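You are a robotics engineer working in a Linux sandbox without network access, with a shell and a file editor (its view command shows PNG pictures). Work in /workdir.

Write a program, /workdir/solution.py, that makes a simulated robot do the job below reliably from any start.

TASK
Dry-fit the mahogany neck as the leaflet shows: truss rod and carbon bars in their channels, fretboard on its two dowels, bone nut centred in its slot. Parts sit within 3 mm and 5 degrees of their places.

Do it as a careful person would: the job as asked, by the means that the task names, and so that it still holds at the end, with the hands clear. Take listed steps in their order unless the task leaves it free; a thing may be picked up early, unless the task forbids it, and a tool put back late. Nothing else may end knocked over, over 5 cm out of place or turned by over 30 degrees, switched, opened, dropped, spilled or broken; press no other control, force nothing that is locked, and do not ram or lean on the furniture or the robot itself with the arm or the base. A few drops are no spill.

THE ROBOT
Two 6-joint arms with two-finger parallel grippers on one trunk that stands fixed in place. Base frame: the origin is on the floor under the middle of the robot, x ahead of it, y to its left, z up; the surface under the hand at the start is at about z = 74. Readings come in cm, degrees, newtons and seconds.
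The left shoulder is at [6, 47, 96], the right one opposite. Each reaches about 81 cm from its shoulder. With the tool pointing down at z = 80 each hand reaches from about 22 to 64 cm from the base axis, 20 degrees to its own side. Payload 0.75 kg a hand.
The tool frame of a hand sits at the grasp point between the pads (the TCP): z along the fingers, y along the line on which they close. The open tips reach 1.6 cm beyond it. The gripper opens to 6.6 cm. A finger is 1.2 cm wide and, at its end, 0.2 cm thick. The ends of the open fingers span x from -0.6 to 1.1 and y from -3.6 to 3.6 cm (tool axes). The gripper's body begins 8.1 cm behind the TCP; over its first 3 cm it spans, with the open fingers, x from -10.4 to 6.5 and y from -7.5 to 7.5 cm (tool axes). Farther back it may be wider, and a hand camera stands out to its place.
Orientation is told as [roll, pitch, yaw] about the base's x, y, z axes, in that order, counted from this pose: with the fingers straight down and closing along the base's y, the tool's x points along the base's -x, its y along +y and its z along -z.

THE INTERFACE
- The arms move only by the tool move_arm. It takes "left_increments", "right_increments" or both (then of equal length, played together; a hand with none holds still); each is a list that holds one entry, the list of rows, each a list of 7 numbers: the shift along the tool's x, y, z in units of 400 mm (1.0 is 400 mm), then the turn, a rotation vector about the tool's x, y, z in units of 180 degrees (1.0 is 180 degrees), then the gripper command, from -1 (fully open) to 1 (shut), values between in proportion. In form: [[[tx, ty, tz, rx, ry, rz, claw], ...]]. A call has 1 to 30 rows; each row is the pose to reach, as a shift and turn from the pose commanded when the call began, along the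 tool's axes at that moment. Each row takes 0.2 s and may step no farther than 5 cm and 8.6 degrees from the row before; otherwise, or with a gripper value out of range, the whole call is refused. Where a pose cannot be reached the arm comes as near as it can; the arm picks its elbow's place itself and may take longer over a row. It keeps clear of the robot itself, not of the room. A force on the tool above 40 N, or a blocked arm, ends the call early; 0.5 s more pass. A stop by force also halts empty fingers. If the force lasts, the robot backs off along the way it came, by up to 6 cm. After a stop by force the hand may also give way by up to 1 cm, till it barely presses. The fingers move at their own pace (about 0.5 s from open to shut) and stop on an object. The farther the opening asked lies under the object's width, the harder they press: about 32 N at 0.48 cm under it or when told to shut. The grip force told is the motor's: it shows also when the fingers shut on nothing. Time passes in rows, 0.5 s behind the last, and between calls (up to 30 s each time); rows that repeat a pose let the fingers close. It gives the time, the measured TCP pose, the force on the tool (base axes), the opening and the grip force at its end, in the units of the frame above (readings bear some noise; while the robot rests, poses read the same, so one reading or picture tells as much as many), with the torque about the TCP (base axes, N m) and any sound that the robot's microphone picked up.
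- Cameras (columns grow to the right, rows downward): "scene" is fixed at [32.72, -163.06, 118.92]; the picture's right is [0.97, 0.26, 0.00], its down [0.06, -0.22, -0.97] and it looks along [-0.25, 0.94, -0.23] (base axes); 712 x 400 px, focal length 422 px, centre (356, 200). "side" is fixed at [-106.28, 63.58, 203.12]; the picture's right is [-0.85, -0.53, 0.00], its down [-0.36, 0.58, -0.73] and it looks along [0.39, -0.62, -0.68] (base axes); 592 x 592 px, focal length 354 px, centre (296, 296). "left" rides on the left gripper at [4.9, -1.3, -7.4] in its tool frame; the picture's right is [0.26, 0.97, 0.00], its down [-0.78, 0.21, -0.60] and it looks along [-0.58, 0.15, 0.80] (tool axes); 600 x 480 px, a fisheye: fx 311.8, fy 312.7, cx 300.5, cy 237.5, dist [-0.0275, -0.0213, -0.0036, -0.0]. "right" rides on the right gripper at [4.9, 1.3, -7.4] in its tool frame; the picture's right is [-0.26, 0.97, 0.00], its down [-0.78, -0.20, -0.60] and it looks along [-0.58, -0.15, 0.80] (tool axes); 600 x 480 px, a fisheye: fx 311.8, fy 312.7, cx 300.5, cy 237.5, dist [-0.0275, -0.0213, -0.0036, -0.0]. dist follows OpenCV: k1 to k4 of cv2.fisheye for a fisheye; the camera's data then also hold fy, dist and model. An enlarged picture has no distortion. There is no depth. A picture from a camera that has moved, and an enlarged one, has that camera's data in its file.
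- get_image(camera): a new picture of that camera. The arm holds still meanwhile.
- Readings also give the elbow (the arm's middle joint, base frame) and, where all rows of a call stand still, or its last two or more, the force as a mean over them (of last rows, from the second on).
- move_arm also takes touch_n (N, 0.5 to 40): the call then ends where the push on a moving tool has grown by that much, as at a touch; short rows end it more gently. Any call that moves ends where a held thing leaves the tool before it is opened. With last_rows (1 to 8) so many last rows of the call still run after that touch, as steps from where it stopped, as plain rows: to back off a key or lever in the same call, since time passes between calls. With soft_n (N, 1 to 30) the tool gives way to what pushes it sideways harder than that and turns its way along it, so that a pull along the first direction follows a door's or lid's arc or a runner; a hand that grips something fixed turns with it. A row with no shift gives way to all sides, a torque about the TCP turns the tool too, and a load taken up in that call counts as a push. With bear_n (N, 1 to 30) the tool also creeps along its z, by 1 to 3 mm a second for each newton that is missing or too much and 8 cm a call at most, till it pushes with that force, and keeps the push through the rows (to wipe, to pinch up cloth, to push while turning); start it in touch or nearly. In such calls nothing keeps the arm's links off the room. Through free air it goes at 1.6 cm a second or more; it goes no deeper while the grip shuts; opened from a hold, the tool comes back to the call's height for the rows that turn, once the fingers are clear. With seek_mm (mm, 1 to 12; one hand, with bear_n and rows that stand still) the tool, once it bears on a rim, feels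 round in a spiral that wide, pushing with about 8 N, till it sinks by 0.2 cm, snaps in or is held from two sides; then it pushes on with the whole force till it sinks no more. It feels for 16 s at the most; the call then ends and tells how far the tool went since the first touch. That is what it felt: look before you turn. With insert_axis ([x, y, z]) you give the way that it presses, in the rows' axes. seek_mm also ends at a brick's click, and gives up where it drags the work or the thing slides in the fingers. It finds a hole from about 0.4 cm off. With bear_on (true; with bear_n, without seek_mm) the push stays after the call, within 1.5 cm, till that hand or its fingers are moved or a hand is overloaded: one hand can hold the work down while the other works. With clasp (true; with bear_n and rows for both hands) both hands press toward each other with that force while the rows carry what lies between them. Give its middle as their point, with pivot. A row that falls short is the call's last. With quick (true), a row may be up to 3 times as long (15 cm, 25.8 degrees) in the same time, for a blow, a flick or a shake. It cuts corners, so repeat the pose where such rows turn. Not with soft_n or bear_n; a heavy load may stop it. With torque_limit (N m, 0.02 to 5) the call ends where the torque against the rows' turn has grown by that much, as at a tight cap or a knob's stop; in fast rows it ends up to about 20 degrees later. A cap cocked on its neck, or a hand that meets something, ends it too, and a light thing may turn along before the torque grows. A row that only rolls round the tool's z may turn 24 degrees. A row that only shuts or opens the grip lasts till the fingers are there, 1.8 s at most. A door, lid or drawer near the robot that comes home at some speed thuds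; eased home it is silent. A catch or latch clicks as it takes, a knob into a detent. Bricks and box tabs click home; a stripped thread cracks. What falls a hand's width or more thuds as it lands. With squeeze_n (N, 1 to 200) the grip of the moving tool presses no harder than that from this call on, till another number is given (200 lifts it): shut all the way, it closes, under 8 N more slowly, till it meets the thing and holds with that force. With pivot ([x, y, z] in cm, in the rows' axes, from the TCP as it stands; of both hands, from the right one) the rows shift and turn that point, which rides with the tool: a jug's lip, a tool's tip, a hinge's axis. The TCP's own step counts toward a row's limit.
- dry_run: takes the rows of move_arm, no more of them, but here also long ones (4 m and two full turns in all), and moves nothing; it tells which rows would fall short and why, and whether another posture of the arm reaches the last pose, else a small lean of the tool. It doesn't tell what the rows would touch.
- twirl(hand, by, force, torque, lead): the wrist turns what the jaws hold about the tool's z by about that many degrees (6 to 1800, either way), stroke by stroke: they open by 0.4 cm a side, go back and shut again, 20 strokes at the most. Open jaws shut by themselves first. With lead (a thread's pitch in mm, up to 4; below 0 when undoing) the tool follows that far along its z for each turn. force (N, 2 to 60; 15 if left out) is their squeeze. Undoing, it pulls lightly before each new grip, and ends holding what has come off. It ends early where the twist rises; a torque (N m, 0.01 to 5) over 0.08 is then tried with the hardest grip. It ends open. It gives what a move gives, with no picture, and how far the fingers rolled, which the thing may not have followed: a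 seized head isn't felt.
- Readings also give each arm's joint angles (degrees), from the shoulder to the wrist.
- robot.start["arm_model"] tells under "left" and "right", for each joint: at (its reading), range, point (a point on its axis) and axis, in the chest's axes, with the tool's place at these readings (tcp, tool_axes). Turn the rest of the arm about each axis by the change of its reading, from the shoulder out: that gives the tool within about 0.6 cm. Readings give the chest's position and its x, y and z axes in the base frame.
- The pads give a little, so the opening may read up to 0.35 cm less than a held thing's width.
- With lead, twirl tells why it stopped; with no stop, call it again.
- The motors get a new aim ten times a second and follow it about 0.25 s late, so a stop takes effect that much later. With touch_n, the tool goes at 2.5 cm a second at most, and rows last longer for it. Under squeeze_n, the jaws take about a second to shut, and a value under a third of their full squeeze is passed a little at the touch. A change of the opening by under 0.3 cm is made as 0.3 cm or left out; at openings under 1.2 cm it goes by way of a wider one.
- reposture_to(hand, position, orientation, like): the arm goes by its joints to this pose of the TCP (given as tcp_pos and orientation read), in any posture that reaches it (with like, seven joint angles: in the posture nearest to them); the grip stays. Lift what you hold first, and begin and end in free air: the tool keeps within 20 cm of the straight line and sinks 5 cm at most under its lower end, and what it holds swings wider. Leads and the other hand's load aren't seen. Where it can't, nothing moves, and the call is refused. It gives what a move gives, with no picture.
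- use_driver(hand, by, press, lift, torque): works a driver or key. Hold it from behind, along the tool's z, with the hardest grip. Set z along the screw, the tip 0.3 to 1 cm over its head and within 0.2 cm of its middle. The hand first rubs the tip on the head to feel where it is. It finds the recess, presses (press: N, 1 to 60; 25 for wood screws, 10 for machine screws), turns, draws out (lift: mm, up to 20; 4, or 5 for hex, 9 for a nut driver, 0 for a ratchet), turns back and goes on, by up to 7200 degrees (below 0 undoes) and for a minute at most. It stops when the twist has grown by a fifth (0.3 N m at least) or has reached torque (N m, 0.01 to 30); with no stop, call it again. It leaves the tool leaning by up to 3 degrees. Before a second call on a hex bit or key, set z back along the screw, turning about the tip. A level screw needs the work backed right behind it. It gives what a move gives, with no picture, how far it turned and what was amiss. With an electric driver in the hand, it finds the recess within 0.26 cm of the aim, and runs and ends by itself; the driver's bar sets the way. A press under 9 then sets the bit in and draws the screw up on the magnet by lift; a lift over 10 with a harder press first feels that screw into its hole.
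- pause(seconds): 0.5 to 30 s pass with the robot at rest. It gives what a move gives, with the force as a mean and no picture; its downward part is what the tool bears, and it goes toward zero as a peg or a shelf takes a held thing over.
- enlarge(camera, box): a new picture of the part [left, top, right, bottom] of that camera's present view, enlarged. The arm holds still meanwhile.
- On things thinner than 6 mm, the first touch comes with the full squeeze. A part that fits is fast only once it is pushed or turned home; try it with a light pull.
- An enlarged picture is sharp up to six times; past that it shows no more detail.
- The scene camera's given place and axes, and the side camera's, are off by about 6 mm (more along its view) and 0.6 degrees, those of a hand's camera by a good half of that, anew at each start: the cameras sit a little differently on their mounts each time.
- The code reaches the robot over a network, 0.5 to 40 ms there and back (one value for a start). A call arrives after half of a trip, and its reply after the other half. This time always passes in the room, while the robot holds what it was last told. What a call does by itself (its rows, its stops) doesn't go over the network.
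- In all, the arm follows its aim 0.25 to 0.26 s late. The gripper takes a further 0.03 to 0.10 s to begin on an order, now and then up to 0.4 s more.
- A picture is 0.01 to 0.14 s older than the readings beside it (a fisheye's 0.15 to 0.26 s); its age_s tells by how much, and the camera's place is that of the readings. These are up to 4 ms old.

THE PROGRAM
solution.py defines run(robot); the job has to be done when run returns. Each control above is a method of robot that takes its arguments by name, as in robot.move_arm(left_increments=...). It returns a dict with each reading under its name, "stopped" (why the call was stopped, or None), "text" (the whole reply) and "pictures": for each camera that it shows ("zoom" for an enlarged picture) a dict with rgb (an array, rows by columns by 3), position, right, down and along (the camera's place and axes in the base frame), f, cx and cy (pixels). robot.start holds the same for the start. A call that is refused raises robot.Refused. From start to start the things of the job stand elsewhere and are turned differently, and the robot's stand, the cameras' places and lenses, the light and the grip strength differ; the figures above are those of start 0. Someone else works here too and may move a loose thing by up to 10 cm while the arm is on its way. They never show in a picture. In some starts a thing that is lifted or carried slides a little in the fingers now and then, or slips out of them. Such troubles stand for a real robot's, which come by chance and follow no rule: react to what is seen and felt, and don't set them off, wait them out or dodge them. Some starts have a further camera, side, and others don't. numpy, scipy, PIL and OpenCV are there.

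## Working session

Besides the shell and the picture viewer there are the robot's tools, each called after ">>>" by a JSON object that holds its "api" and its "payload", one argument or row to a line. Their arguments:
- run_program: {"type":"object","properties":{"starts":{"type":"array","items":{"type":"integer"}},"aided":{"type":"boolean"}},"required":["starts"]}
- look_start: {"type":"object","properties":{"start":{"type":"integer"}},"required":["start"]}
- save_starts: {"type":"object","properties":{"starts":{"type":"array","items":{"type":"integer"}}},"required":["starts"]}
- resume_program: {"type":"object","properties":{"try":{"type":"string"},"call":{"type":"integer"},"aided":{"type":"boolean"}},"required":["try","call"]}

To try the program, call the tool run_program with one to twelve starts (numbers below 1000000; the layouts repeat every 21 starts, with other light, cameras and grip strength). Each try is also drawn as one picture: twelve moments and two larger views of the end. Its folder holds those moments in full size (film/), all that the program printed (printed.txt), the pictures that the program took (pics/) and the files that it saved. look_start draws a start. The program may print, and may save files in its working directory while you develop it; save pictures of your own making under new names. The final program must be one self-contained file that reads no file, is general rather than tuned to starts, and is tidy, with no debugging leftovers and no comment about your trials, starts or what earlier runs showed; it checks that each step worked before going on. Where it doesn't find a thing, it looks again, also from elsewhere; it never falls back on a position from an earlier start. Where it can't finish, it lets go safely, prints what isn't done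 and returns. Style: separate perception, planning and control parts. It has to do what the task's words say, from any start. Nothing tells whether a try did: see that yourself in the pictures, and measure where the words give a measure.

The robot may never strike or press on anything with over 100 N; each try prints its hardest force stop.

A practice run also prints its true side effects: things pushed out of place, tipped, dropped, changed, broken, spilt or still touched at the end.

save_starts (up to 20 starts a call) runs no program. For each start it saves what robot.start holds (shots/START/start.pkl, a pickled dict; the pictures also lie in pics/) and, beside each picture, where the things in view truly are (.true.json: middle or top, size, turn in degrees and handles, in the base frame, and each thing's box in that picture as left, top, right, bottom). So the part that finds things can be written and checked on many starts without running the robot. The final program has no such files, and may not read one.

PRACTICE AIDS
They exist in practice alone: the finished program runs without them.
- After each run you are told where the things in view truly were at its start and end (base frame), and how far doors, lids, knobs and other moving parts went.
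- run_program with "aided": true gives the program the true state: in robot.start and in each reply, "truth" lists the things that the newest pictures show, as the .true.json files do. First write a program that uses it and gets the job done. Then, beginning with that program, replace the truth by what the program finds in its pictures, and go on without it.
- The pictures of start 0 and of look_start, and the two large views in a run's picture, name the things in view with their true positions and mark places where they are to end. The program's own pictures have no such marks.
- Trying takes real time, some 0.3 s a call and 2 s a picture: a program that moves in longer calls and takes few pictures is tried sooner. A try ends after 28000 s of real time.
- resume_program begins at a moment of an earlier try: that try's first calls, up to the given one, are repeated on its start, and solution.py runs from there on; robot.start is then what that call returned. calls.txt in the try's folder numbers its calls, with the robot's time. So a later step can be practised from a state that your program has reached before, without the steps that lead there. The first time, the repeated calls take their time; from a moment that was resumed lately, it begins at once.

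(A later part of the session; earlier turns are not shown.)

```bash
cd /workdir; cat src/25_parts.py; cat exp/hov.py; cat hooks.py
```

```text
# ======================================================================================================
# The parts: where each belongs, how it can lie, and how it can be gripped
# ======================================================================================================
POINTING_DOWN = np.array([[0, 1, 0], [1, 0, 0], [0, 0, -1.0]])
GRASP = np.dtype([("tool", float, (4, 4)), ("width", float), ("cost", float)])


def signed(*values):
    return (0, *values, *np.negative(values))


def pinches(shape, headings, depth, pitches, offsets=(0,), rolls=(0,), corner=1.0, cost=0.0, lever=1.0, tipping=False):
    """Grasps from above, in the part's frame.

    The pads close along x turned by the heading. A point of the tips' edge, from their middle (corner 0)
    to their lower corner (1), lies so deep under the part's top and so far along y from its centre.
    If the part tips between rolled pads, they are centred on it as it then stands.
    """
    table = np.array(list(itertools.product(headings, pitches, rolls, offsets)), float)
    heading, pitch, roll = table[:, :3].T * DEG
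    rotation = turn(heading, Z) @ POINTING_DOWN @ turn(roll, X) @ turn(pitch, Y)
    centres, solid = table[:, 3:] * Y, shape.solids[0]
    slopes = rotation[..., 1] * (1, 1, 0) @ solid.planes[:, :3].T
    width = 2 * (-solid.heights(centres) / np.maximum(slopes, 1e-6)).min(axis=1)
    edge = TIP - np.outer(np.clip(rotation[:, 2, 0] * 4, -1, 1), X) * corner * np.ptp(TIP_X) / 2
    height = shape.size[2] / 2 - depth - width / 2 * abs(np.sin(roll)) * (not tipping)
    centres = centres - tipping * (shape.size[2] - depth) * rotation[:, 2:, 1] * rotation[..., 1] * (1, 1, 0)
    grasps = np.zeros(len(table), GRASP)
    grasps["tool"] = pose(centres + np.outer(height, Z) - dot(rotation, edge[:, None]), rotation)
    grasps["width"] = width
    grasps["cost"] = cost + pitch ** 2 + (roll / 0.14) ** 2 + (table[:, 3] / lever) ** 2
    return grasps[grasps["width"] < FULL_OPENING - 0.35]


def lying_pinches(shape, headings, depth):
    """Grasps from above for a small part that has fallen over."""
    fallen = pose(rotation=shape.stances[1][0])
    grasps = pinches(Shape(shape.solids_at(fallen), shape.edges), headings, depth, signed(15, 30, 42, 52), rolls=signed(4))
    grasps["tool"] = inverse(fallen) @ grasps["tool"]
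    return grasps


def corner_pinches(shape, roll):
    """Grasps across either diagonal of a long part, with the hand rolled by some degrees."""
    level = pinches(shape, (0, 180), 0.87, signed(10, 20, 30, 38, 45), signed(1.5, 3), lever=2.5)
    grasps = np.concatenate([level, level])
    grasps["tool"] = np.concatenate([pose(rotation=turn(side * roll * DEG, Y)) @ level["tool"] for side in (-1, 1)])
    grasps["width"] += 0.1
    return grasps


@dataclass(eq=False)
class Kind:
    """A kind of part.

    It sinks by `seat` into its goal, and gets in if its marks are within their slack. It is offered leaning by
    `lean` degrees and short of its stop by `backoff`; the stop lies `onward`, or else at the end that goes in first.
    If its groove is open at one end, it can lie in there as far from the stop as its `play`.
    If it has flat sides, the pads turn it flush with them, and it may go in rolled by one of its `cants`.
    It is rocked `across` its groove, or in circles if it has none. It is pushed with up to `firmness` newtons, and
    counts as seated within its tolerance. If a transfer costs more than its ease, it is better moved to another
    place first; its rough grasps are good only for that.
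    """
    name: str
    shape: Shape
    goals: list
    seat: float
    marks: list
    slack: list
    grasps: np.ndarray
    symmetries: np.ndarray
    yaws: np.ndarray
    tilts: np.ndarray
    lean: float = 0.0
    backoff: float = 0.0
    play: float = 0.0
    onward: np.ndarray = None
    cants: tuple = (0,)
    across: tuple = (1, 0, 0)
    firmness: float = 16.0
    tolerance: tuple = (0.3, 0.3)
    ease: float = 4.0
    rough_grasps: tuple = ()

    @property
    def long(self):
        return bool(self.shape.size.max() > 10)

    @property
    def doubt(self):
        """How far off a guess of its pose may be."""
        return spread(0.3, 1.0 if self.long else 5.0)

    @property
    def looseness(self):
        """How far off a guess of its pose in the fingers may be, in the tool's axes."""
        return spread((0.3, 0.08, 0.3), (2, 4, 2)) if self.long else spread((0.15, 0.04, 0.15), (1, 10, 1))

    @property
    def slips(self):
        """Twists in the tool frame by which it may have slid between the pads, the smallest first."""
        steps = (signed(0.7, 1.4), signed(1.5, 3, 5, 8)) if self.long else (signed(0.5), signed(12, 25, 40))
        twists = [np.array([along, 0, 0, 0, pitch * DEG, yaw * DEG])
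                  for along, pitch, yaw in itertools.product(*steps, signed(2, 4) if self is BOARD_KIND else (0,))]
        return sorted(twists, key=lambda twist: abs(twist[0]) + abs(twist[3:]).sum() * self.shape.size.max() / 2)[1:]


def part_kinds():
    """The parts in the leaflet's order."""
    pitches, alone, slight = signed(10, 20, 30, 38, 45, 50), pose()[None], np.arange(-4, 4.1, 0.5)
    rod = Kind("truss rod", ROD, [pose((0, ROD_CHANNEL_END - 21.4, NECK_TOP - 0.45))], 0.9,
               [(0, -18.4, -0.45), (0, 21.4, -0.45)], [(0.025, 0.08, 0.08), (0.1, 0.1, 0.25)],
               pinches(ROD, (0, 180), 0.48, pitches, signed(1, 2, 3), signed(4, 8), lever=2.5, tipping=True),
               alone, np.arange(360), slight, lean=2.5, backoff=0.4, play=4.0, onward=Y, cants=signed(4, 8),
               tolerance=(0.25, 0.25))
    bar = Kind("carbon bar", BAR, [pose((x, np.mean(BAR_CHANNEL_Y), NECK_TOP - 0.3)) for x in (BAR_CHANNEL_X, -BAR_CHANNEL_X)],
               0.6, [(0, -18, -0.3), (0, 18, -0.3)], [(0.025, 0.08, 0.08), (0.1, 0.1, 0.25)],
               pinches(BAR, (0, 180), 0.32, pitches, signed(2, 4, 6, 8, 10), signed(4, 8), lever=8, tipping=True),
               alone, np.arange(-90, 90), slight, lean=2.5, backoff=0.3, cants=signed(4, 8))
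    rolled = pose(rotation=np.concatenate([turn(np.arange(0, 360, 10) * DEG, Z) @ end for end in (UPRIGHT, UPSIDE_DOWN)]))
    dowel = Kind("dowel", DOWEL, [pose((*hole, NECK_TOP - 0.3)) for hole in DOWEL_HOLES], 1.2,
                 [(0, 0, -0.9), (0, 0, 0.9)], [(0.03, 0.03, 0.12), (0.07, 0.07, 0.12)],
                 np.concatenate([pinches(DOWEL, [0], 0.6, signed(10, 20, 30, 38, 45, 50, 55), corner=0.5),
                                 pinches(DOWEL, [0], 0.35, (-50, -45, -40, 40, 45, 50), corner=-0.4, cost=1.5)]),
                 rolled, np.arange(0, 180, 20), np.zeros(1), across=(0, 0, 0), firmness=32,
                 rough_grasps=[lying_pinches(DOWEL, [0], 0.46)])
    deep = [pinches(BOARD, (0, 180), min(1.3, 1.7 - 6 * np.sin(roll * DEG)), signed(10, 20, 30),
                    signed(4, 7, 10, 17) if roll < 9 else signed(3, 6, 9), (roll, -roll), lever=12)
            for roll in (1, 4, 6, 8, 10, 11.5, 13)]
    board = Kind("fretboard", BOARD, [pose((0, BOARD_Y, NECK_TOP + 0.3))], 0.6,
                 [*((x, y - BOARD_Y, -0.3) for x, y in DOWEL_HOLES), (-2.5, 0, -0.3)],
                 [(0.03, 0.03, 0.08), (0.08, 0.08, 0.25), (0.2, 0.2, 0.15)],
                 pinches(BOARD, (0, 180), 0.5, pitches, signed(1, 2, 3), signed(3, 5), lever=2.5),
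                 alone, np.arange(360), 2 * slight, lean=1.3, across=(0, 0, 0), ease=2.5,
                 rough_grasps=[*deep, pinches(BOARD, (0, 180), 0.38, signed(10, 20, 30), signed(4, 8), signed(3, 5), cost=1, lever=12)])
    turned = pose(rotation=np.array([UPRIGHT, HALF_TURN, UPSIDE_DOWN, HALF_TURN @ UPSIDE_DOWN]))
    nut = Kind("nut", NUT, [pose((0, np.mean(NUT_SLOT), NECK_TOP + 0.3), turn(np.pi / 2, Z))], 0.3,
               [(0, -2.15, -0.6), (0, 2.15, -0.6), (0, 0, 0.6)], [(0.08, 0.035, 0.08)] * 2 + [(0.15, 0.06, 0.1)],
               np.concatenate([pinches(NUT, [0], 0.28, (*pitches, 54, -54), signed(0.8, 1.5), signed(4, 8, 12), lever=2, tipping=True),
                               pinches(NUT, [0], 0.28, (-54, -50, 50, 54), (-1.5, 1.5), (-16.5, 16.5), lever=2, tipping=True),
                               pinches(NUT, [90], 0.35, pitches, corner=0.6, cost=1.5),
                               pinches(NUT, [90], 0.4, (-50, -45, -40, 40, 45, 50), corner=-0.62, cost=4)]),
               turned, np.arange(0, 180, 5), np.arange(-40, 41, 5), backoff=0.2, onward=-Y, cants=signed(4, 8, 12, 16.5),
               across=(0, 1, 0), firmness=4, tolerance=(0.2, 0.3), rough_grasps=[lying_pinches(NUT, (0, 90), 0.38)])
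    return rod, bar, dowel, board, nut


KINDS = ROD_KIND, BAR_KIND, DOWEL_KIND, BOARD_KIND, NUT_KIND = part_kinds()
ROD_ON_ITS_SIDE = replace(ROD_KIND, shape=LYING_ROD, cants=(0,), grasps=pinches(
    LYING_ROD, (0, 180), 0.4, signed(10, 20, 30, 38, 45, 50), signed(1, 2, 3), signed(4, 8), lever=2.5))
ROD_BY_ITS_CORNERS = replace(ROD_ON_ITS_SIDE, grasps=corner_pinches(LYING_ROD, 39))
BOARD_BY_ITS_HEEL = replace(BOARD_KIND, rough_grasps=(), grasps=np.concatenate([
    pinches(BOARD, (0, 180), depth, signed(10, 20, 30), (-21.0, -21.6, -22.2, -22.7), rolls, lever=8)
    for depth, rolls in ((0.5, signed(6, 8, 10, 11.5, 13)), (0.4, (-6, 6)), (0.35, (-15, 15)))]))


@dataclass(eq=False)
class Part:
    """One part, with its pose as far as known, its earlier one while it is looked for, and its goal once it is seated.

    While it is held: its pose in the tool frame, its width between the pads, and where it was taken from.
    It is stubborn if pressing did not bring it home. It is to be gripped higher than usual by its lift.
    Only the truss rod has to be told to be on its side, since its pose does not show that.
    """
    kind: Kind
    place: np.ndarray = None
    goal: np.ndarray = None
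    hold: np.ndarray = None
    width: float = None
    home: np.ndarray = None
    earlier: np.ndarray = None
    stubborn: bool = False
    lift: float = 0.0
    on_its_side: bool = False

    @property
    def shape(self):
        return self.kind.shape

    @property
    def fallen(self):
        return not self.kind.long and abs(self.place[2, 2]) < 0.5

    @property
    def overhang(self):
        """How far its far end may droop while it is held off its middle."""
        return 0.15 * max(0.0, abs(point(inverse(self.hold), TIP) @ self.shape.axis) - 3) * (self.kind is BOARD_KIND)

    def nearest(self, goal):
        """Of the poses that are equivalent to a goal, the one that is most like its own."""
        goals = goal @ self.kind.symmetries
        return goals[norm(twist_between(self.place, goals, origin(goal))[:, 3:]).argmin()]

    def engages(self, goal):
        """Tells whether it is partly in its seat, where it may be pressed and slid home."""
        offsets = carry(self.place, self.kind.marks) - carry(goal, self.kind.marks)
        return offsets[:, 2].min() < self.kind.seat - 0.12 and np.all(abs(offsets[:, :2]) < (0.45, 0.45 + self.kind.play))


def toppled(goal):
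    """Poses in which a dowel may lie beside its hole."""
    return [pose(origin(goal) + 0.6 * (Z + heading @ X), heading @ turn(np.pi / 2, Y)) for heading in turn(np.arange(0, 360, 30) * DEG, Z)]


def lies_on_rest(board):
    return abs(board[2, 3] - BOARD_REST.size[2] - 0.3) < 0.35 and board[2, 2] > np.cos(9 * DEG)


def nut_is_askew(offsets):
    """Tells from its marks' offsets whether the nut leans away from the fretboard, or stands on the far rim of its slot."""
    foot = offsets[:2].mean(axis=0)
    return offsets[2, 1] - foot[1] > 0.13 or offsets[:2, 1].max() > (0.15 if foot[2] > 0.18 else 0.3)
_n1=Hand.note
def _n2(self,kind,*a):
    if kind=='land' and self.held:
        c=self.linkage.inverse(self.command)
        print('L',a[0],'q',_l(self.q/DEG),'c-q',_l((c-self.q)/DEG),'miss',_l(a[1][0]),_l(a[1][1]));return
    _n1(self,kind,*a)
Hand.note=_n2
def _work(self):
    self.take_stock()
    try:self.advance(BOARD_KIND)
    except Trouble as e:print('Setback',e)
    return []
Fitter.work=_work
import sys,pickle,time,os,traceback
sys.stdout=open('out.txt','w',buffering=1)
np.set_printoptions(precision=2,suppress=True,linewidth=200)
cv2.setNumThreads(1)
try:
    import ctypes
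        for _n in('scipy_openblas_set_num_threads64_','scipy_openblas_set_num_threads','openblas_set_num_threads'):
            if hasattr(ctypes.CDLL(_l),_n):getattr(ctypes.CDLL(_l),_n)(1)
except Exception as _e:print(_e)
T0=time.time();os.makedirs('dbg',exist_ok=True);NOTE=[0]
def _l(v,n=2):return '['+' '.join('%g'%(round(x,n)+0) for x in np.ravel(v))+']'
def _tw(t):return _l(t[:3])+_l(t[3:]/DEG,1)
def _pp(p):return '(%.2f %.2f %.2f) y%.1f p%.1f r%.1f'%(*origin(p),np.arctan2(-p[0,1],p[1,1])/DEG,np.arcsin(p[2,1].clip(-1,1))/DEG,np.arcsin(-p[2,0].clip(-1,1))/DEG) if p is not None else 'None'
def _vd(v):return vars(v)|dict(screens=[(s.corners,s.planes) for s in v.screens],fingers=[f.corners for f in v.fingers])
def _say(*a):
    if LAND[0]:print();LAND[0]=0
    print(f'[{NOTE[0]:3d} c{CALLS[0]} {time.time()-T0:.0f}s]',*a)
def _note(self,kind,*a):
    if kind=='land':
        k,m=a
        if k==0:print('      land',end='')
        print(' %.0f'%(abs(m[:,:2]).max()*100)+'/%.0f'%(m[np.abs(m[:,2]).argmax(),2]*100),end='');LAND[0]=1;return
    if kind=='sank':print('   sank %.0fN%s'%(a[0],_l(a[1])),end='');LAND[0]=1;return
    if kind=='state':
        pickle.dump(dict(hands=[{k:v for k,v in vars(h).items() if k not in('robot','partner','linkage','calibration','held')}|dict(cal={k:v for k,v in vars(h.calibration).items() if k!='linkage'}) for h in self.hands],parts=[(p.place,p.goal) for p in self.parts],leaflet=self.leaflet.corners,stands=[self.stands.get(s) for s in(BLOCK,ROD_REST,BOARD_REST)],surveys=self.surveys),open(f'dbg/state_{CALLS[0]}.pkl','wb'));return
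    if kind=='noway':
        h,G=a;_say('NOWAY',h.side,'q',(h.q/DEG).round(),'other',(h.partner.q/DEG).round(),[(h.calibration.joints(g)/DEG).round().tolist() for g in G[:2]],origin(G[0]) if G else '');return
    if LAND[0]:print();LAND[0]=0
    NOTE[0]+=1
    if kind in('look','first'):
        hand,views,fit=a[:3];t=tw(twist_between(np.eye(4),fit.place,origin(hand.tool)))
        _say(f'  {kind} {hand.side} n{len(views)} sup {fit.support:.2f}/{fit.count} x {fit.cross_support:.2f}/{fit.cross_count} d',t,np.round(a[3:],2),'eye',views[0].eye.round(0))
    elif kind in('measure','inspect'):
        hand,views,fit,p=a;k=p if kind=='inspect' else p.kind
        d=_tw(twist_between(p.place,fit.place,origin(p.place))) if kind=='measure' else ''
        _say(f'{kind} {k.name} sup {fit.support:.2f}/{fit.count} x {fit.cross_support:.2f}/{fit.cross_count}',_pp(fit.place),'d',d,'w %.2f'%hand.opening,_true(k,fit.place))
        pickle.dump(dict(views=[_vd(v) for v in views],place=fit.place,kind=k.name,guess=getattr(p,'place',None)),open(f'dbg/{NOTE[0]:03d}.pkl','wb'))
    elif kind=='side':
        V,g=a;o=[]
        for ys in (np.arange(-17,-8.,.5),np.arange(17,8.,-.5)):o+=['%.1f/%.1f'%(black_share(V,carry(g,[(0,y,.3) for y in ys]))[0],black_share(V,carry(g,[(x,y,.5) for y in ys for x in(-.18,.18)]))[1])]
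        _say('OFFSETS side',*o,_true(BAR_KIND,g));pickle.dump(dict(views=[_vd(v) for v in V],place=g,kind=BAR_KIND.name,guess=None),open(f'dbg/{NOTE[0]:03d}.pkl','wb'))
    elif kind=='mount':_say('mount',_tw(a[0]),a[1:])
    elif kind=='found':_say('found',a[0].kind.name,_pp(a[0].place))
    elif kind=='candidate':_say('  cand',a[0].name,'%.2f q%.2f/%d'%(a[1],a[2].quality,a[2].count),_pp(a[2].place),'SIDE'*a[2].on_its_side)
    elif kind=='plan':
        p,t=a
        if not t.hand:return _say('plan',p.kind.name,'NONE')
        g=t.grasp['tool'];J=t.hand.calibration.joints
        _say('plan',p.kind.name,t.hand.side,'cost %.1f'%t.cost,'tip',_l(point(g,TIP)),'z',_l(g[:3,2]),'y',_l(g[:3,1]),'q',_l(J(t.start@g)/DEG,0),_l(J(t.goal@g)/DEG,0),'to',_pp(t.goal).split(' p')[0])
    elif kind=='gripped':_say('gripped %.2f %.0fN'%(a[0].opening,a[0].squeeze))
    elif kind=='sunk':
        h,p,g,stop=a;_say('sunk stop %.2f'%stop,'by readings',(carry(h.tool@p.hold,p.kind.marks)-carry(g,p.kind.marks)).round(2).tolist())
    elif kind=='offsets':
        p,o=a;_say('OFFSETS' if p.hold is not None else 'hover',*map(_l,o))
    elif kind=='halt':_say('HALT',a[0].side,(a[1]['stopped'] or '')[11:95],a[1][a[0].side+'_ft_force'],[k for k in a[1] if 'reach' in k],'tip',_l(point(a[0].tool,TIP)))
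    else:_say(kind,*a)
LAND=[0];CALLS=[0]
Workshop.note=_note;Hand.note=_note;Fitter.PATIENCE=6
class _Robot:
    def __init__(s,r):s._r=r;s.start=r.start;s.Refused=r.Refused
    def __getattr__(s,n):
        CALLS[0]+=1;f=getattr(s._r,n)
        def g(**k):
            r=f(**k);t=r.get('truth')
            if t and r.get('pictures'):_truth(t)
            return r
        return g
TR={};NECK0=[]
def _truth(t):
    t=t['things'] if isinstance(t,dict) else t
    for nm in('truss rod','carbon bar','black dowel','dotted fretboard','top nut','mahogany neck'):
        L=[e for e in t if e['name'].endswith(nm)]
        if L:TR[nm]=(CALLS[0],L)
    if not NECK0 and 'mahogany neck' in TR:NECK0.append(TR['mahogany neck'][1][0])
def _true(k,place):
    L=[v for n,v in TR.items() if n.endswith(k.name)]
    if not L or 'mahogany neck' not in TR:return ''
    n=TR['mahogany neck'][1][0];c=np.array(n['centre']);R=turn(-(n['yaw']+90)*DEG,Z)
    P=[(R@(e['centre']-c)+(0,0,c[2]-74),e) for e in L[0][1]];p,e=min(P,key=lambda x:norm(x[0]-origin(place)))
    m=c-NECK0[0]['centre']
    return 'T%s y%d t%d'%(_l(p,1),e['yaw']-n['yaw'],e['tilt'])+(' old' if CALLS[0]-L[0][0]>3 else '')+(' NECK%s %d'%(_l(m,1),n['yaw']-NECK0[0]['yaw']) if abs(m).max()>.15 or n['yaw']!=NECK0[0]['yaw'] else '')
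_run=run
_init=Workshop.__init__;_stock0=Workshop.take_stock
def _resume(path):
    "dev: continue from a pickled state (file runs/RUN/dbg/state_CALL.pkl)"
    S=pickle.load(open(path,'rb'));CALLS[0]=int(path.split('_')[-1][:-4])
    def init(self,robot):
        robot.start=pickle.load(open(os.path.dirname(path)+'/start.pkl','rb'));_init(self,robot)
        for h,d in zip(self.hands,S['hands']):vars(h.calibration).update(d.pop('cal'));vars(h).update(d)
        for p,(a,b) in zip(self.parts,S['parts']):p.place,p.goal=a,b
        self.leaflet=Solid(S['leaflet']);self.stands={s:p for s,p in zip((BLOCK,ROD_REST,BOARD_REST),S['stands']) if p is not None};self.surveys=S['surveys']
    def stock(self):Workshop.take_stock=_stock0
    Workshop.__init__=init;Workshop.take_stock=stock
def run(robot):
    robot=_Robot(robot)
    if robot.start.get('truth'):_truth(robot.start['truth'])
    if 'arm_model' not in robot.start or CALLS[0] or os.path.exists('/workdir/resume.txt'):_resume(open('/workdir/resume.txt').read().strip())
    else:pickle.dump(robot.start,open('dbg/start.pkl','wb'))
    try:_run(robot)
    except Exception:print();print(traceback.format_exc())
    _say('END')
_survey0=Workshop.survey
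def _survey(self):
    V=_survey0(self)
    pickle.dump(dict(views=[_vd(v) for v in V],mounting=[h.calibration.mounting() for h in self.hands],parts=[(p.place,p.goal) for p in self.parts]),open(f'dbg/survey{self.surveys}.pkl','wb'))
    return V
Workshop.survey=_survey
```

```bash
cd /workdir; cat exp/q3.py; echo ------; cat exp/q2.py; echo ------; cat exp/l7b.py; echo -----; cat build.py; ls runs | tail -20
```

```text
exec(open('/workdir/exp/l7b.py').read().split("if __name__")[0])
for run,c in (('045_start259',862),('045_start259',986)):
    w=load_state(run,c);b=w.parts[5];P=b.place;h=w.hands[0]
    print(_pp(P),'rest',_pp(w.stands.get(BOARD_REST)),'heel',point(P,(0,-23.5,0)),'head',point(P,(0,23.5,0)))
    S=[s.grown(.2) for s in w.solids(b)];G=BOARD_BY_ITS_HEEL.grasps
    for nm,Q in (('start',P),('end',heaving_poses(P)[-1])):
        T=shifted(Q@G['tool'],.05*Z*(nm=='end'));q=h.calibration.joints(T);ok=np.isfinite(strain(q))
        r=np.array([finger_room(t,wd,S) for t,wd in zip(T,G['width'])]);cr=np.array([np.isfinite(crowding(t,wd,S,.06 if nm=='start' else .02)) for t,wd in zip(T,G['width'])])
        print(nm,_pp(Q),'reach',ok.sum(),'room',(r>.06).sum(),'crowd',cr.sum(),'both',(ok&cr).sum(),'of',len(G))
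        if nm=='start':A=ok&cr;best=np.argsort(-np.where(ok,r,-9))[:4];print([(point(G['tool'][i],TIP).round(1).tolist(),G['tool'][i][:3,2].round(2).tolist(),round(r[i],2)) for i in best])
        else:
            print('common',(A&ok&cr).sum())
            for i in np.flatnonzero(A)[:6]:print('  ',(q[i]/DEG).round(),round(r[i],2),cr[i])
------
exec(open('/workdir/exp/l7b.py').read().split("if __name__")[0])
for run,c in (('044_start217',1534),('044_start217',1200),('044_start238',1300)):
    w=load_state(run,c);b=w.parts[5];P=pose(origin(b.place)*(1,1,0)+1.7*Z,levelled(b.place))
    S=[s.grown(.2) for s in w.solids(b)]
    for dx in (-.3,0,.3):
      Q=shifted(P,dx*X)
      t=plan_transfer(w.hands,BOARD_BY_ITS_HEEL,Q,heaving_poses(Q)[-1],S,0)
      print(run,_pp(Q),t.cost,t.hand and (point(t.grasp['tool'],TIP),t.grasp['tool'][:3,1],(t.hand.calibration.joints(Q@t.grasp['tool'])/DEG).round()))
------
exec(open('/workdir/dev.py').read())
def load_state(run,c=None):
    f=sorted(glob.glob(f'/workdir/runs/{run}/dbg/state_*.pkl'),key=lambda f:int(f.split('_')[-1][:-4]));f=f[0] if c is None else [x for x in f if int(x.split('_')[-1][:-4])<=c][-1]
    S=pickle.load(open(f,'rb'))
    class R:start=pickle.load(open(f'/workdir/runs/{run}/dbg/start.pkl','rb'))
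    w=Fitter(R)
    for h,d in zip(w.hands,S['hands']):vars(h.calibration).update(d.pop('cal'));vars(h).update(d)
    for p,(a,b) in zip(w.parts,S['parts']):p.place,p.goal=a,b
    w.leaflet=Solid(S['leaflet']);w.stands={s:p for s,p in zip((BLOCK,ROD_REST,BOARD_REST),S['stands']) if p is not None}
    return w
if __name__=='__main__':
 for run in ('043_start154','043_start175','042_start112','042_start133'):
    w=load_state(run,850);b=w.parts[5];h=w.hands[0];rest=w.stands[BOARD_REST];P=pose(origin(b.place)*(1,1,0)+1.7*Z,levelled(b.place))
    print(run,'board',_pp(b.place),'rest',_pp(rest),'shoulder',point(h.calibration.mounting(),h.linkage.shoulder).round(1))
    sw=Swing(rest,point(h.calibration.mounting(),h.linkage.shoulder));S=w.solids(b,BOARD_REST)
    for d in (4,5,5.5,6,6.5):
        Q=sw(P,d);Sr=S+BOARD_REST.solids_at(sw(rest,d));o=[]
        for roll in(13,15,17,19,21):
            G=pinches(BOARD,(0,180),.3,signed(10,15,20,25,30),-np.arange(0,15,1.),(roll,-roll),lever=12)
            T=Q@G['tool'];q=h.calibration.joints(T);ok=np.isfinite(strain(q))
            r=np.array([finger_room(t,wd,Sr) for t,wd in zip(T[ok],G['width'][ok])]);good=r>.03
            off=point(G['tool'][ok][good],TIP)[:,1]
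            o+=['r%d %d/%d %s'%(roll,good.sum(),ok.sum(),'off %.0f..%.0f'%(off.max(),off.min()) if good.any() else 'room %.2f'%r.max(initial=-9))]
        print('  d',d,_pp(Q)[:26],'clear %.1f'%clearance(carry(sw(rest,d),BOARD_REST.wires),NECK.solids),*o,sep=' | ')
-----
import sys,glob
# build.py            -> final solution.py
# build.py dev [exp]  -> with dev hooks (and an experiment's run())
s='\n\n'.join(open(f).read().rstrip('\n')+'\n' for f in sorted(glob.glob('/workdir/src/*.py')))
if len(sys.argv)>1:
    s+='\n\n'+open('/workdir/devlib.py').read()+'\n'+open('/workdir/hooks.py').read()
    for f in sys.argv[2:]:s+='\n'+open(f).read()
open('/workdir/solution.py','w').write(s)
044_start195
044_start196
044_start197
044_start202
044_start206
044_start217
044_start238
045_start210
045_start211
045_start212
045_start214
045_start215
045_start216
045_start218
045_start220
045_start232
045_start259
045_start280
045_start301
046_start211
```

```bash
cd /workdir; cut -c1-220 runs/046_start211/out.txt | grep -v '  look' | sed -n 1,200p | tail -130
```

```text
[  1 c781 770s] plan fretboard right cost 0.9 tip [0 0.47 -0.03] z [0 0.34 -0.94] y [1 0 0] q [47 42 86 20 36 128] [38 62 41 17 63 123] to (0.00 -8.54 3.40) y-0.0
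[  5 c797 787s] measure fretboard sup 0.94/2395 x 0.93/1445 (-12.89 -9.26 2.06) y-5.1 p-0.1 r0.4 d [0.05 -0.08 0.16][-0.1 0.4 -0.7] w 6.60 T[-12.9 -9.2 1.9] y-5 t0
      land 19/-9 49/3 5/9      land 8/4 8/-5
[  6 c803 792s] gripped 4.96 33N
[ 10 c816 809s] measure fretboard sup 0.93/1296 x 0.92/768 (-0.07 -8.86 5.20) y0.2 p-1.4 r0.3 d [-0.05 -0.03 0][0.4 -0.1 0.6] w 4.96 T[-0.1 -8.9 5.1] y0 t1
L 0 q [38.07 62.48 37.01 15.27 67.64 125.42] c-q [0.47 -0.13 0.16 -0.62 -0.67 0.34] miss [-0.2 0.07 -0.44] [-0.24 0.08 -0.34]
L 1 q [38.41 62.65 37.8 14.81 66.24 125.9] c-q [0.32 -0.47 0.49 -0.11 -0.24 -0.18] miss [-0.3 -0.09 0.21] [-0.04 -0.09 0.19]
L 2 q [38.59 61.61 39.72 14.76 65.72 125.89] c-q [0.2 -0.45 0.21 0.03 -0.29 -0.41] miss [0.13 0.03 0.27] [0.33 0.02 0.04]
L 3 q [38.56 61.56 38.99 14.76 66.01 126.11] c-q [0.18 -0.17 0.28 0.02 -0.15 -0.63] miss [-0.15 -0.1 -0.32] [0.19 -0.1 -0.32]
L 4 q [38.57 61.5 38.8 14.89 66.31 125.93] c-q [0.15 -0.17 0.76 -0.07 -0.66 -0.58] miss [-0.02 -0.16 -0.52] [0.15 -0.16 -0.45]
L 5 q [38.56 61.58 38.3 14.91 66.39 125.92] c-q [0.12 -0.22 1.47 -0.05 -0.96 -0.72] miss [-0.15 -0.26 -0.81] [0.01 -0.26 -0.57]
L 6 q [38.4 61.47 40.51 15.2 64.83 125.24] c-q [0.14 -0.4 1.24 -0.12 -0.95 -0.72] miss [0.09 0.09 0.33] [0.22 0.09 0.4]
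[ 14 c834 835s] measure fretboard sup 0.82/1343 x 0.76/797 (-0.24 -8.76 4.16) y-0.7 p-0.0 r-0.2 d [0.01 -0.25 -0.22][1.1 0.1 -0.6] w 4.95 T[-0.2 -8.9 4.1] y-1 t1
L 0 q [38.88 62.77 35.73 13.69 68.75 126.46] c-q [0.33 0.8 -1.71 -0.42 0.62 0.28] miss [-0.04 0.05 -0.42] [0.09 0.05 -0.39]
L 1 q [39 63.52 34.03 13.48 69.1 127.06] c-q [0.24 0.47 -0.09 -0.18 -0.04 -0.43] miss [-0.42 -0.25 -0.66] [-0.04 -0.24 -0.45]
L 2 q [39.03 62.58 37.31 13.68 67.32 126.18] c-q [0.21 0.14 0.28 -0.14 -0.51 -0.33] miss [0.17 0.04 0.22] [0.24 0.04 0.21]
L 3 q [39.04 63.02 36.31 13.64 67.7 126.45] c-q [0.16 -0.02 0.52 -0.13 -0.41 -0.54] miss [-0.02 -0.08 0.1] [0.17 -0.08 0.17]
[ 18 c849 855s] measure fretboard sup 0.93/1304 x 0.91/763 (-0.25 -8.38 4.44) y-0.6 p-1.0 r-0.5 d [-0.03 -0.02 -0.07][0.4 -0.1 -0.5] w 4.95 T[-0.2 -8.4 4.4] y-1 t1
L 0 q [39.19 63.2 36.27 13.61 67.73 126.47] c-q [0.01 -0.2 0.55 -0.1 -0.43 -0.56] miss [0 -0.14 0.06] [0.48 -0.13 0.31]
L 1 q [38.79 63.55 34.35 13.53 69.13 125.83] c-q [0.16 0.03 1 -0.05 -0.67 -0.46] miss [-0.27 0.01 -0.64] [-0.19 0.02 -0.3]
L 2 q [38.86 63.37 36.49 13.58 68.19 125.73] c-q [0.29 0.07 0.08 -0.21 -0.67 -0.44] miss [0.21 0.32 0.61] [0.31 0.31 0.47]
L 3 q [38.87 64.18 33.8 13.53 69.52 125.81] c-q [0.3 -0.09 0.95 -0.22 -0.87 -0.27] miss [-0.05 -0.01 -0.13] [-0.12 0 0.01]
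L 4 q [38.9 64.23 33.7 13.5 69.49 125.83] c-q [0.3 -0.21 1.2 -0.22 -0.93 -0.25] miss [-0.06 -0.05 -0.13] [-0.13 -0.04 0.02]
L 5 q [38.92 64.34 34.65 13.52 68.93 125.82] c-q [0.3 -0.41 0.48 -0.26 -0.49 -0.22] miss [0.11 0.11 0.64] [0.1 0.11 0.55]
L 6 q [38.92 64.26 33.51 13.5 69.68 125.81] c-q [0.3 -0.27 1.15 -0.27 -0.85 -0.11] miss [-0.02 -0.07 -0.2] [-0.15 -0.06 -0.05]
L 7 q [38.92 64.28 33.47 13.51 69.57 125.81] c-q [0.31 -0.38 1.45 -0.3 -0.9 -0.09] miss [-0.06 -0.1 -0.24] [-0.18 -0.1 -0.03]
L 8 q [38.94 64.34 34.34 13.48 69.13 125.92] c-q [0.3 -0.58 0.95 -0.29 -0.66 -0.18] miss [0.06 0.06 0.45] [0.07 0.06 0.39]
L 9 q [38.95 64.33 34.03 13.5 69.41 125.91] c-q [0.29 -0.56 0.98 -0.32 -0.69 -0.11] miss [0.08 0.01 0.26] [0.03 0.01 0.24]
L 10 q [38.94 64.23 33.83 13.49 69.71 125.93] c-q [0.3 -0.45 1.01 -0.34 -0.83 -0.09] miss [0.08 0.01 0.04] [0 0.01 0.04]
L 11 q [38.96 64.23 33.78 13.48 69.53 125.91] c-q [0.27 -0.41 0.94 -0.33 -0.59 -0.02] miss [0.03 -0.06 -0.04] [-0.05 -0.05 0.04]
L 12 q [38.97 64.29 33.67 13.28 69.66 126.14] c-q [0.26 -0.51 1.14 -0.15 -0.76 -0.23] miss [-0.05 0.01 0.06] [-0.02 0.01 0]
[ 19 c861 875s] hover [0.05 -0.01 0.09] [0.02 -0.01 0.15] [0.03 -0.01 0.09]
[ 23 c873 899s] measure fretboard sup 0.92/1330 x 0.88/785 (-0.13 -8.58 3.68) y-0.1 p0.3 r-0.5 d [0 0 0.05][2 -0.2 0.2] w 4.94 T[-0.1 -8.6 3.6] y0 t1
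[ 24 c873 899s] OFFSETS [-0.1 -0.04 0.42] [-0.15 -0.04 0.16] [-0.13 -0.04 0.26]
[ 28 c885 924s] measure fretboard sup 0.91/1407 x 0.88/851 (-0.10 -8.53 3.48) y0.0 p0.1 r0.1 d [0.03 0.06 0.06][-0.4 0.7 0.1] w 4.94 T[-0.1 -8.6 3.4] y0 t0
[ 29 c885 924s] OFFSETS [-0.11 0.01 0.1] [-0.09 0.01 0.05] [-0.1 0.01 0.08]
[ 33 c899 937s] measure fretboard sup 0.90/1698 x 0.86/1028 (-0.08 -8.58 3.45) y-0.0 p0.0 r0.2 d [-0.08 -0.04 0.05][0 0.2 0] w 6.04 T[-0.1 -8.6 3.4] y0 t0
[ 34 c899 937s] OFFSETS [-0.08 -0.04 0.07] [-0.09 -0.04 0.03] [-0.09 -0.04 0.06]
All parts are seated.
[ 34 c899 937s] END
```

```bash
cd /workdir; for r in 045_start232 045_start211; do echo == $r; grep -v '  look' runs/$r/out.txt | awk '/plan fretboard/{f=1} f' | cut -c1-260 | head -52; done
```

```text
== 045_start232
[276 c962 2049s] plan fretboard left cost 3.1 tip [-0.03 9.56 -0.77] z [0.09 -0.5 -0.86] y [0.99 0 0.1] q [-22 66 42 -26 60 83] [-44 42 90 -39 32 91] to (-12.94 -9.16 1.90) y-4.4
[280 c977 2069s] measure fretboard sup 0.91/2481 x 0.90/1398 (10.15 2.55 1.60) y4.0 p0.1 r0.6 d [-0.04 -0.01 -0.04][0 -0.7 0] w 5.77 T[10.2 2.6 1.7] y4 t0
      land 18/2 59/33 9/35 5/-6      land 8/21 2/-4
[281 c984 2077s] gripped 4.68 27N
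[285 c1001 2331s] measure fretboard sup 0.83/2627 x 0.80/1885 (-13.07 -8.87 3.61) y-3.5 p5.9 r-2.2 d [0.1 -0.04 -1.02][5.4 -2.2 1] w 4.68 T[-13 -8.8 3.5] y-3 t7
      land 12/-44 36/21 15/24 6/23
[286 c1008 2369s] plan fretboard right cost 0.9 tip [0 0.47 -0.03] z [0 0.34 -0.94] y [1 0 0] q [47 42 86 20 36 128] [38 62 42 17 62 123] to (0.00 -8.54 3.40) y-0.0
[290 c1026 2393s] measure fretboard sup 0.91/2464 x 0.92/1476 (-12.88 -9.20 2.06) y-4.3 p-0.1 r0.1 d [0.06 -0.04 0.16][-0.1 0.1 0.1] w 6.60 T[-12.9 -9.1 1.9] y-4 t0
      land 11/-25 54/41 8/-13 5/-6      land 8/-9 10/6 6/7 10/5 6/-7 6/-13 6/-2
[291 c1038 2407s] gripped 4.96 27N
[295 c1051 2431s] measure fretboard sup 0.92/1291 x 0.89/754 (-0.03 -8.84 5.19) y0.4 p-1.3 r0.7 d [0.02 0.06 0.03][0.6 0 0.4] w 4.96 T[-0.1 -8.8 5.1] y0 t1
      land 13/-77 43/-40 39/-13 20/-56 21/-18 12/-34 13/-37 11/-31
[299 c1070 2468s] measure fretboard sup 0.84/1266 x 0.78/735 (-0.13 -8.76 4.51) y-0.3 p1.5 r-0.9 d [-0.04 -0.27 -0.27][2.5 -0.2 -0.3] w 4.96 T[-0.1 -8.7 4.5] y0 t2
      land 7/7 21/-8 46/15 30/-71 24/-16 17/47 26/77 22/-90 17/36
[303 c1090 2502s] measure fretboard sup 0.92/1254 x 0.87/706 (-0.17 -8.49 4.59) y-1.4 p0.2 r0.3 d [-0.01 0.03 -0.04][1.8 -0.1 -1.3] w 4.96 T[-0.2 -8.4 4.5] y-1 t0
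      land 45/-226 19/117 19/107 21/-6 24/96 92/-341 36/94 29/-75 19/83 24/-49 27/117
[304 c1102 2531s] HALT right row 7 (right hand): the held thing left the tool; the commanded pose is now the meas [3.7, 2.1, 0.1] [] tip [-0.01 -7.86 5.25]
Setback: the right arm stopped: stopped in row 7 (right hand): the held thing left the tool; the commanded pose is now the measured one.
[323 c1212 2692s]   cand fretboard 1.54 q0.97/3189 (6.23 -9.08 1.39) y1.0 p-0.4 r26.0 
[324 c1212 2692s] found fretboard (6.23 -9.08 1.39) y1.0 p-0.4 r26.0
[325 c1212 2706s]   cand nut 1.68 q0.78/339 (-19.86 11.96 0.63) y90.7 p-0.1 r-2.0 
[328 c1221 2730s] inspect nut sup 0.86/302 x 0.68/75 (-19.89 11.95 0.69) y90.6 p0.4 r0.3 d  w 6.57 T[-19.7 12 0.6] y91 t0
[329 c1221 2730s] found nut (-19.89 11.95 0.69) y90.6 p0.4 r0.3
      land 16/-35 20/3 18/-20 18/-26 16/-6 15/-16 11/-9 10/-26 15/13 15/13 11/14 8/13
[349 c1341 2885s]   cand fretboard 1.55 q0.94/3107 (5.74 -9.07 1.49) y0.1 p-0.5 r30.6 
[350 c1341 2885s] found fretboard (5.74 -9.07 1.49) y0.1 p-0.5 r30.6
[351 c1341 2899s]   cand nut 1.68 q0.82/304 (-19.94 11.93 0.70) y90.3 p-0.9 r5.5 
[354 c1351 2925s] inspect nut sup 0.87/302 x 0.68/75 (-19.89 11.94 0.68) y90.6 p0.2 r0.6 d  w 6.57 T[-19.7 12 0.6] y91 t0
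[355 c1351 2925s] found nut (-19.89 11.94 0.68) y90.6 p0.2 r0.6
      land 26/-46 57/-35 2/-20 3/4
[375 c1464 3069s]   cand fretboard 1.44 q0.92/3124 (5.46 -9.11 1.64) y0.2 p-0.4 r32.8 
[376 c1464 3069s] found fretboard (5.46 -9.11 1.64) y0.2 p-0.4 r32.8
[377 c1464 3083s]   cand nut 1.72 q0.80/355 (-19.91 11.95 0.63) y90.5 p0.4 r-2.4 
[380 c1473 3108s] inspect nut sup 0.90/302 x 0.73/75 (-19.91 11.89 0.62) y90.6 p0.2 r1.9 d  w 6.57 T[-19.7 12 0.6] y91 t0
[381 c1473 3108s] found nut (-19.91 11.89 0.62) y90.6 p0.2 r1.9
      land 15/-54 42/-23 12/-18 8/-8 11/-24 13/10 19/10 19/10 13/-4 6/5
[401 c1594 3269s]   cand fretboard 1.35 q0.92/3065 (5.20 -9.14 1.74) y0.2 p-0.5 r35.7 
[402 c1594 3269s] found fretboard (5.20 -9.14 1.74) y0.2 p-0.5 r35.7
[403 c1594 3283s]   cand nut 1.66 q0.80/359 (-19.92 11.92 0.66) y90.1 p-0.2 r5.4 
[406 c1604 3308s] inspect nut sup 0.74/341 x 0.70/83 (-19.94 11.87 0.66) y90.4 p-1.5 r9.5 d  w 6.57 T[-19.7 12 0.6] y91 t0
[407 c1604 3308s] found nut (-19.94 11.87 0.66) y90.4 p-1.5 r9.5
[408 c1604 3310s] plan fretboard NONE
Setback: the fretboard is out of reach.
[427 c1706 3433s]   cand fretboard 1.49 q0.94/3110 (5.19 -9.16 1.70) y0.2 p-0.5 r36.0 
[428 c1706 3433s] found fretboard (5.19 -9.16 1.70) y0.2 p-0.5 r36.0
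[429 c1706 3448s]   cand nut 1.73 q0.85/359 (-19.95 11.94 0.70) y90.4 p-0.5 r6.8 
[432 c1715 3472s] inspect nut sup 0.87/302 x 0.65/75 (-19.96 11.99 0.79) y90.5 p0.7 r0.6 d  w 6.57 T[-19.7 12 0.6] y91 t0
[433 c1715 3472s] found nut (-19.96 11.99 0.79) y90.5 p0.7 r0.6
[434 c1715 3475s] plan fretboard NONE
Setback: the fretboard is out of reach.
[453 c1818 3602s]   cand fretboard 1.48 q0.95/3232 (5.19 -9.16 1.69) y0.2 p-0.5 r36.0 
[454 c1818 3602s] found fretboard (5.19 -9.16 1.69) y0.2 p-0.5 r36.0
== 045_start211
[208 c729 1644s] plan fretboard left cost 3.0 tip [0 16.53 -0.87] z [0.02 -0.34 -0.94] y [-1 0 -0.02] q [-18 62 46 -16 66 -100] [-39 39 94 -23 39 -100] to (-12.95 -9.17 1.90) y-4.4
[212 c745 1665s] measure fretboard sup 0.89/1734 x 0.88/951 (10.23 1.95 1.62) y4.9 p0.1 r0.3 d [0.04 0.04 0.04][0 0 0.1] w 5.48 T[10.2 2 1.7] y5 t0
      land 8/4 26/35 7/10      land 8/-10 6/25 13/-17 29/-42 8/-19 13/18 22/23 5/18 4/-7
[213 c758 1679s] gripped 4.44 33N
[217 c775 1791s] measure fretboard sup 0.89/1937 x 0.87/1246 (-12.61 -9.51 3.74) y-3.4 p7.1 r-0.1 d [0.25 -0.52 -2.14][7 -0.4 1] w 4.42 T[-12.7 -9.4 3.6] y-3 t7
      land 51/-41 67/53 19/-39
[218 c781 1823s] plan fretboard right cost 0.9 tip [0 0.47 -0.03] z [0 0.34 -0.94] y [1 0 0] q [47 42 86 20 36 128] [38 62 41 17 63 123] to (0.00 -8.54 3.40) y-0.0
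[222 c797 1846s] measure fretboard sup 0.95/2391 x 0.95/1447 (-12.92 -9.27 2.07) y-5.1 p-0.1 r0.3 d [0.03 -0.1 0.17][-0.1 0.3 -0.8] w 6.60 T[-12.9 -9.2 1.9] y-5 t0
      land 18/-15 49/-2 7/16 11/15 8/-5      land 12/-2 21/30 9/-13 10/-11 18/-22 15/-8 19/-11 10/-11 8/-4
[223 c812 1861s] gripped 4.96 33N
[227 c825 1884s] measure fretboard sup 0.93/1277 x 0.91/749 (-0.18 -8.69 5.28) y0.1 p-1.2 r0.5 d [-0.04 0.04 0.02][0.6 0 0.5] w 4.96 T[-0.2 -8.7 5.2] y0 t1
      land 28/-37 38/-49 49/22 14/-42 20/6
[231 c841 1913s] measure fretboard sup 0.81/1351 x 0.74/811 (-0.21 -8.72 4.41) y-0.8 p0.6 r-0.4 d [-0.01 -0.26 -0.19][1.9 0.1 -0.6] w 4.94 T[-0.2 -8.7 4.3] y-1 t1
      land 18/-73 38/-74 41/49 23/18 10/-14
[235 c857 1946s] measure fretboard sup 0.94/1297 x 0.92/761 (-0.20 -8.56 4.51) y-0.4 p-2.3 r-1.1 d [-0.04 -0.09 -0.16][-1.2 -0.4 -0.4] w 4.95 T[-0.1 -8.6 4.5] y-1 t3
      land 14/-61 40/-17 22/58 16/44 16/14
[239 c873 1969s] measure fretboard sup 0.93/1371 x 0.91/826 (-0.19 -8.45 4.81) y-0.1 p0.4 r0.0 d [-0.01 0.02 0.05][1.6 -0.2 -0.1] w 4.94 T[-0.1 -8.5 4.8] y0 t0
      land 22/-80 12/70 18/71 16/-73 29/-95 14/89 35/59 7/-34 40/20 19/-65 21/61
[240 c884 1995s] HALT right row 8 (right hand): the held thing left the tool; the commanded pose is now the meas [-5.6, -4.1, 0.0] [] tip [-0.18 -7.92 4.03]
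Setback: the right arm stopped: stopped in row 8 (right hand): the held thing left the tool; the commanded pose is now the measured one.
[259 c994 2188s]   cand fretboard 1.46 q0.78/2624 (-2.02 -8.72 3.35) y0.2 p0.0 r0.0 
[260 c994 2188s] found fretboard (-2.02 -8.72 3.35) y0.2 p0.0 r0.0
[261 c994 2202s]   cand nut 1.54 q0.78/341 (-20.02 12.02 0.69) y89.8 p-0.3 r-0.6 
[264 c1004 2230s] inspect nut sup 0.93/303 x 0.83/75 (-20.06 11.97 0.80) y89.9 p0.1 r1.8 d  w 6.60 T[-19.9 12.1 0.6] y270 t0
[265 c1004 2230s] found nut (-20.06 11.97 0.80) y89.9 p0.1 r1.8
[266 c1004 2231s] plan fretboard right cost 1.8 tip [0 -3.65 -0.02] z [0 0.17 -0.98] y [1 0 0] q [39 55 54 8 63 126] [47 40 88 8 43 137] to (-13.08 -9.11 1.90) y-4.5
[270 c1019 2258s] measure fretboard sup 0.94/2665 x 0.96/1648 (-2.02 -8.65 3.43) y0.3 p0.0 r0.4 d [-0.01 0.08 0.08][0 0.4 0.1] w 6.19 T[-2.1 -8.7 3.4] y0 t0
      land 24/18 93/-50 6/4      land 6/6 8/-11 6/6 3/4
[271 c1027 2269s] gripped 5.09 33N
[275 c1044 2302s] measure fretboard sup 0.91/1891 x 0.92/1173 (-13.06 -9.25 4.07) y-4.2 p0.2 r-0.4 d [-0.08 -0.08 0.03][0.1 0 0] w 5.09 T[-13.1 -9.2 4] y-4 t1
      land 31/-68 30/-12 28/-55 22/-46 19/39 20/40
[276 c1053 2316s] plan fretboard right cost 0.9 tip [0 0.47 -0.03] z [0 0.34 -0.94] y [1 0 0] q [47 42 86 20 36 128] [38 62 42 17 62 123] to (0.00 -8.54 3.40) y-0.0
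[280 c1068 2337s] measure fretboard sup 0.94/2362 x 0.93/1424 (-13.14 -8.90 2.01) y-5.1 p-0.1 r0.3 d [-0.06 0.21 0.11][-0.1 0.3 -0.5] w 6.59 T[-13.1 -8.8 1.9] y-5 t0
      land 11/-8 38/11 8/-2      land 3/-12 3/3
[281 c1074 2344s] gripped 4.96 33N
[285 c1087 2368s] measure fretboard sup 0.93/1280 x 0.91/758 (-0.17 -8.79 5.24) y0.2 p-1.6 r0.1 d [-0.04 0.02 0][0.2 -0.1 0.4] w 4.96 T[-0.2 -8.8 5.2] y0 t2
      land 21/-42 42/-69 42/106 32/48 23/-54 15/-22 24/38 8/-22
[289 c1106 2401s] measure fretboard sup 0.93/1310 x 0.90/782 (-0.19 -8.43 4.91) y-1.0 p-0.9 r-0.0 d [-0.04 -0.01 0.01][0.5 -0.2 -1] w 4.96 T[-0.2 -8.4 4.8] y-1 t1
      land 53/-42 22/-26 14/-42 4/35 6/17 14/-40 13/-23 16/-22 9/22 17/58 9/28 11/-10
[290 c1117 2424s] hover [0.05 0.02 0.25] [0.11 0.02 0.21] [0.08 0.02 0.22]
[294 c1129 2455s] measure fretboard sup 0.85/1963 x 0.79/1234 (-0.17 -8.50 3.87) y0.3 p0.8 r0.3 d [0.03 -0.03 0.04][2.1 0.3 0.3] w 4.96 T[-0.2 -8.6 3.8] y0 t1
[295 c1129 2455s] OFFSETS [-0.31 0.05 0.77] [-0.05 0.06 0.17] [-0.18 0.03 0.48]
[299 c1141 2493s] measure fretboard sup 0.92/1398 x 0.89/848 (0.06 -8.47 3.82) y0.0 p0.8 r-0.2 d [-0.03 -0.03 0.02][-0.2 -0.4 -0.2] w 4.96 T[0.1 -8.6 3.7] y0 t1
[300 c1141 2493s] OFFSETS [0.05 0.08 0.74] [0.08 0.08 0.12] [0.07 0.08 0.41]
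[304 c1153 2525s] measure fretboard sup 0.93/1382 x 0.91/841 (0.03 -8.45 3.46) y0.1 p0.1 r0.0 d [-0.01 -0.03 -0.01][-0.9 0.3 0] w 4.96 T[0.1 -8.6 3.4] y0 t0
[305 c1153 2525s] OFFSETS [0 0.09 0.1] [0.06 0.09 0.02] [0.03 0.08 0.06]
[309 c1167 2541s] measure fretboard sup 0.92/1822 x 0.91/1105 (0.07 -8.53 3.43) y0.0 p0.0 r0.2 d [0.07 0.01 0.03][0 0.2 0] w 6.06 T[0.1 -8.6 3.4] y0 t0
[310 c1167 2541s] OFFSETS [0.06 0.01 0.02] [0.07 0.01 0.02] [0.07 0.01 0.04]
[311 c1167 2541s] plan nut left cost 0.6 tip [0 0 0.32] z [0 0 -1] y [1 0 0] q [-48 31 106 2 43 -42] [-31 51 60 4 70 -27] to (0.00 15.28 3.40) y90.0
[315 c1180 2559s] measure nut sup 0.92/394 x 0.73/111 (-20.01 11.97 0.73) y89.8 p0.1 r-0.6 d [0.05 0 -0.07][2.4 0 -0.1] w 3.30 T[-19.9 12 0.6] y270 t0
      land 29/24 48/-7 35/-22 26/-15 13/-23 15/-13 3/-14      land 1/-5
[316 c1189 2568s] gripped 0.39 32N
```

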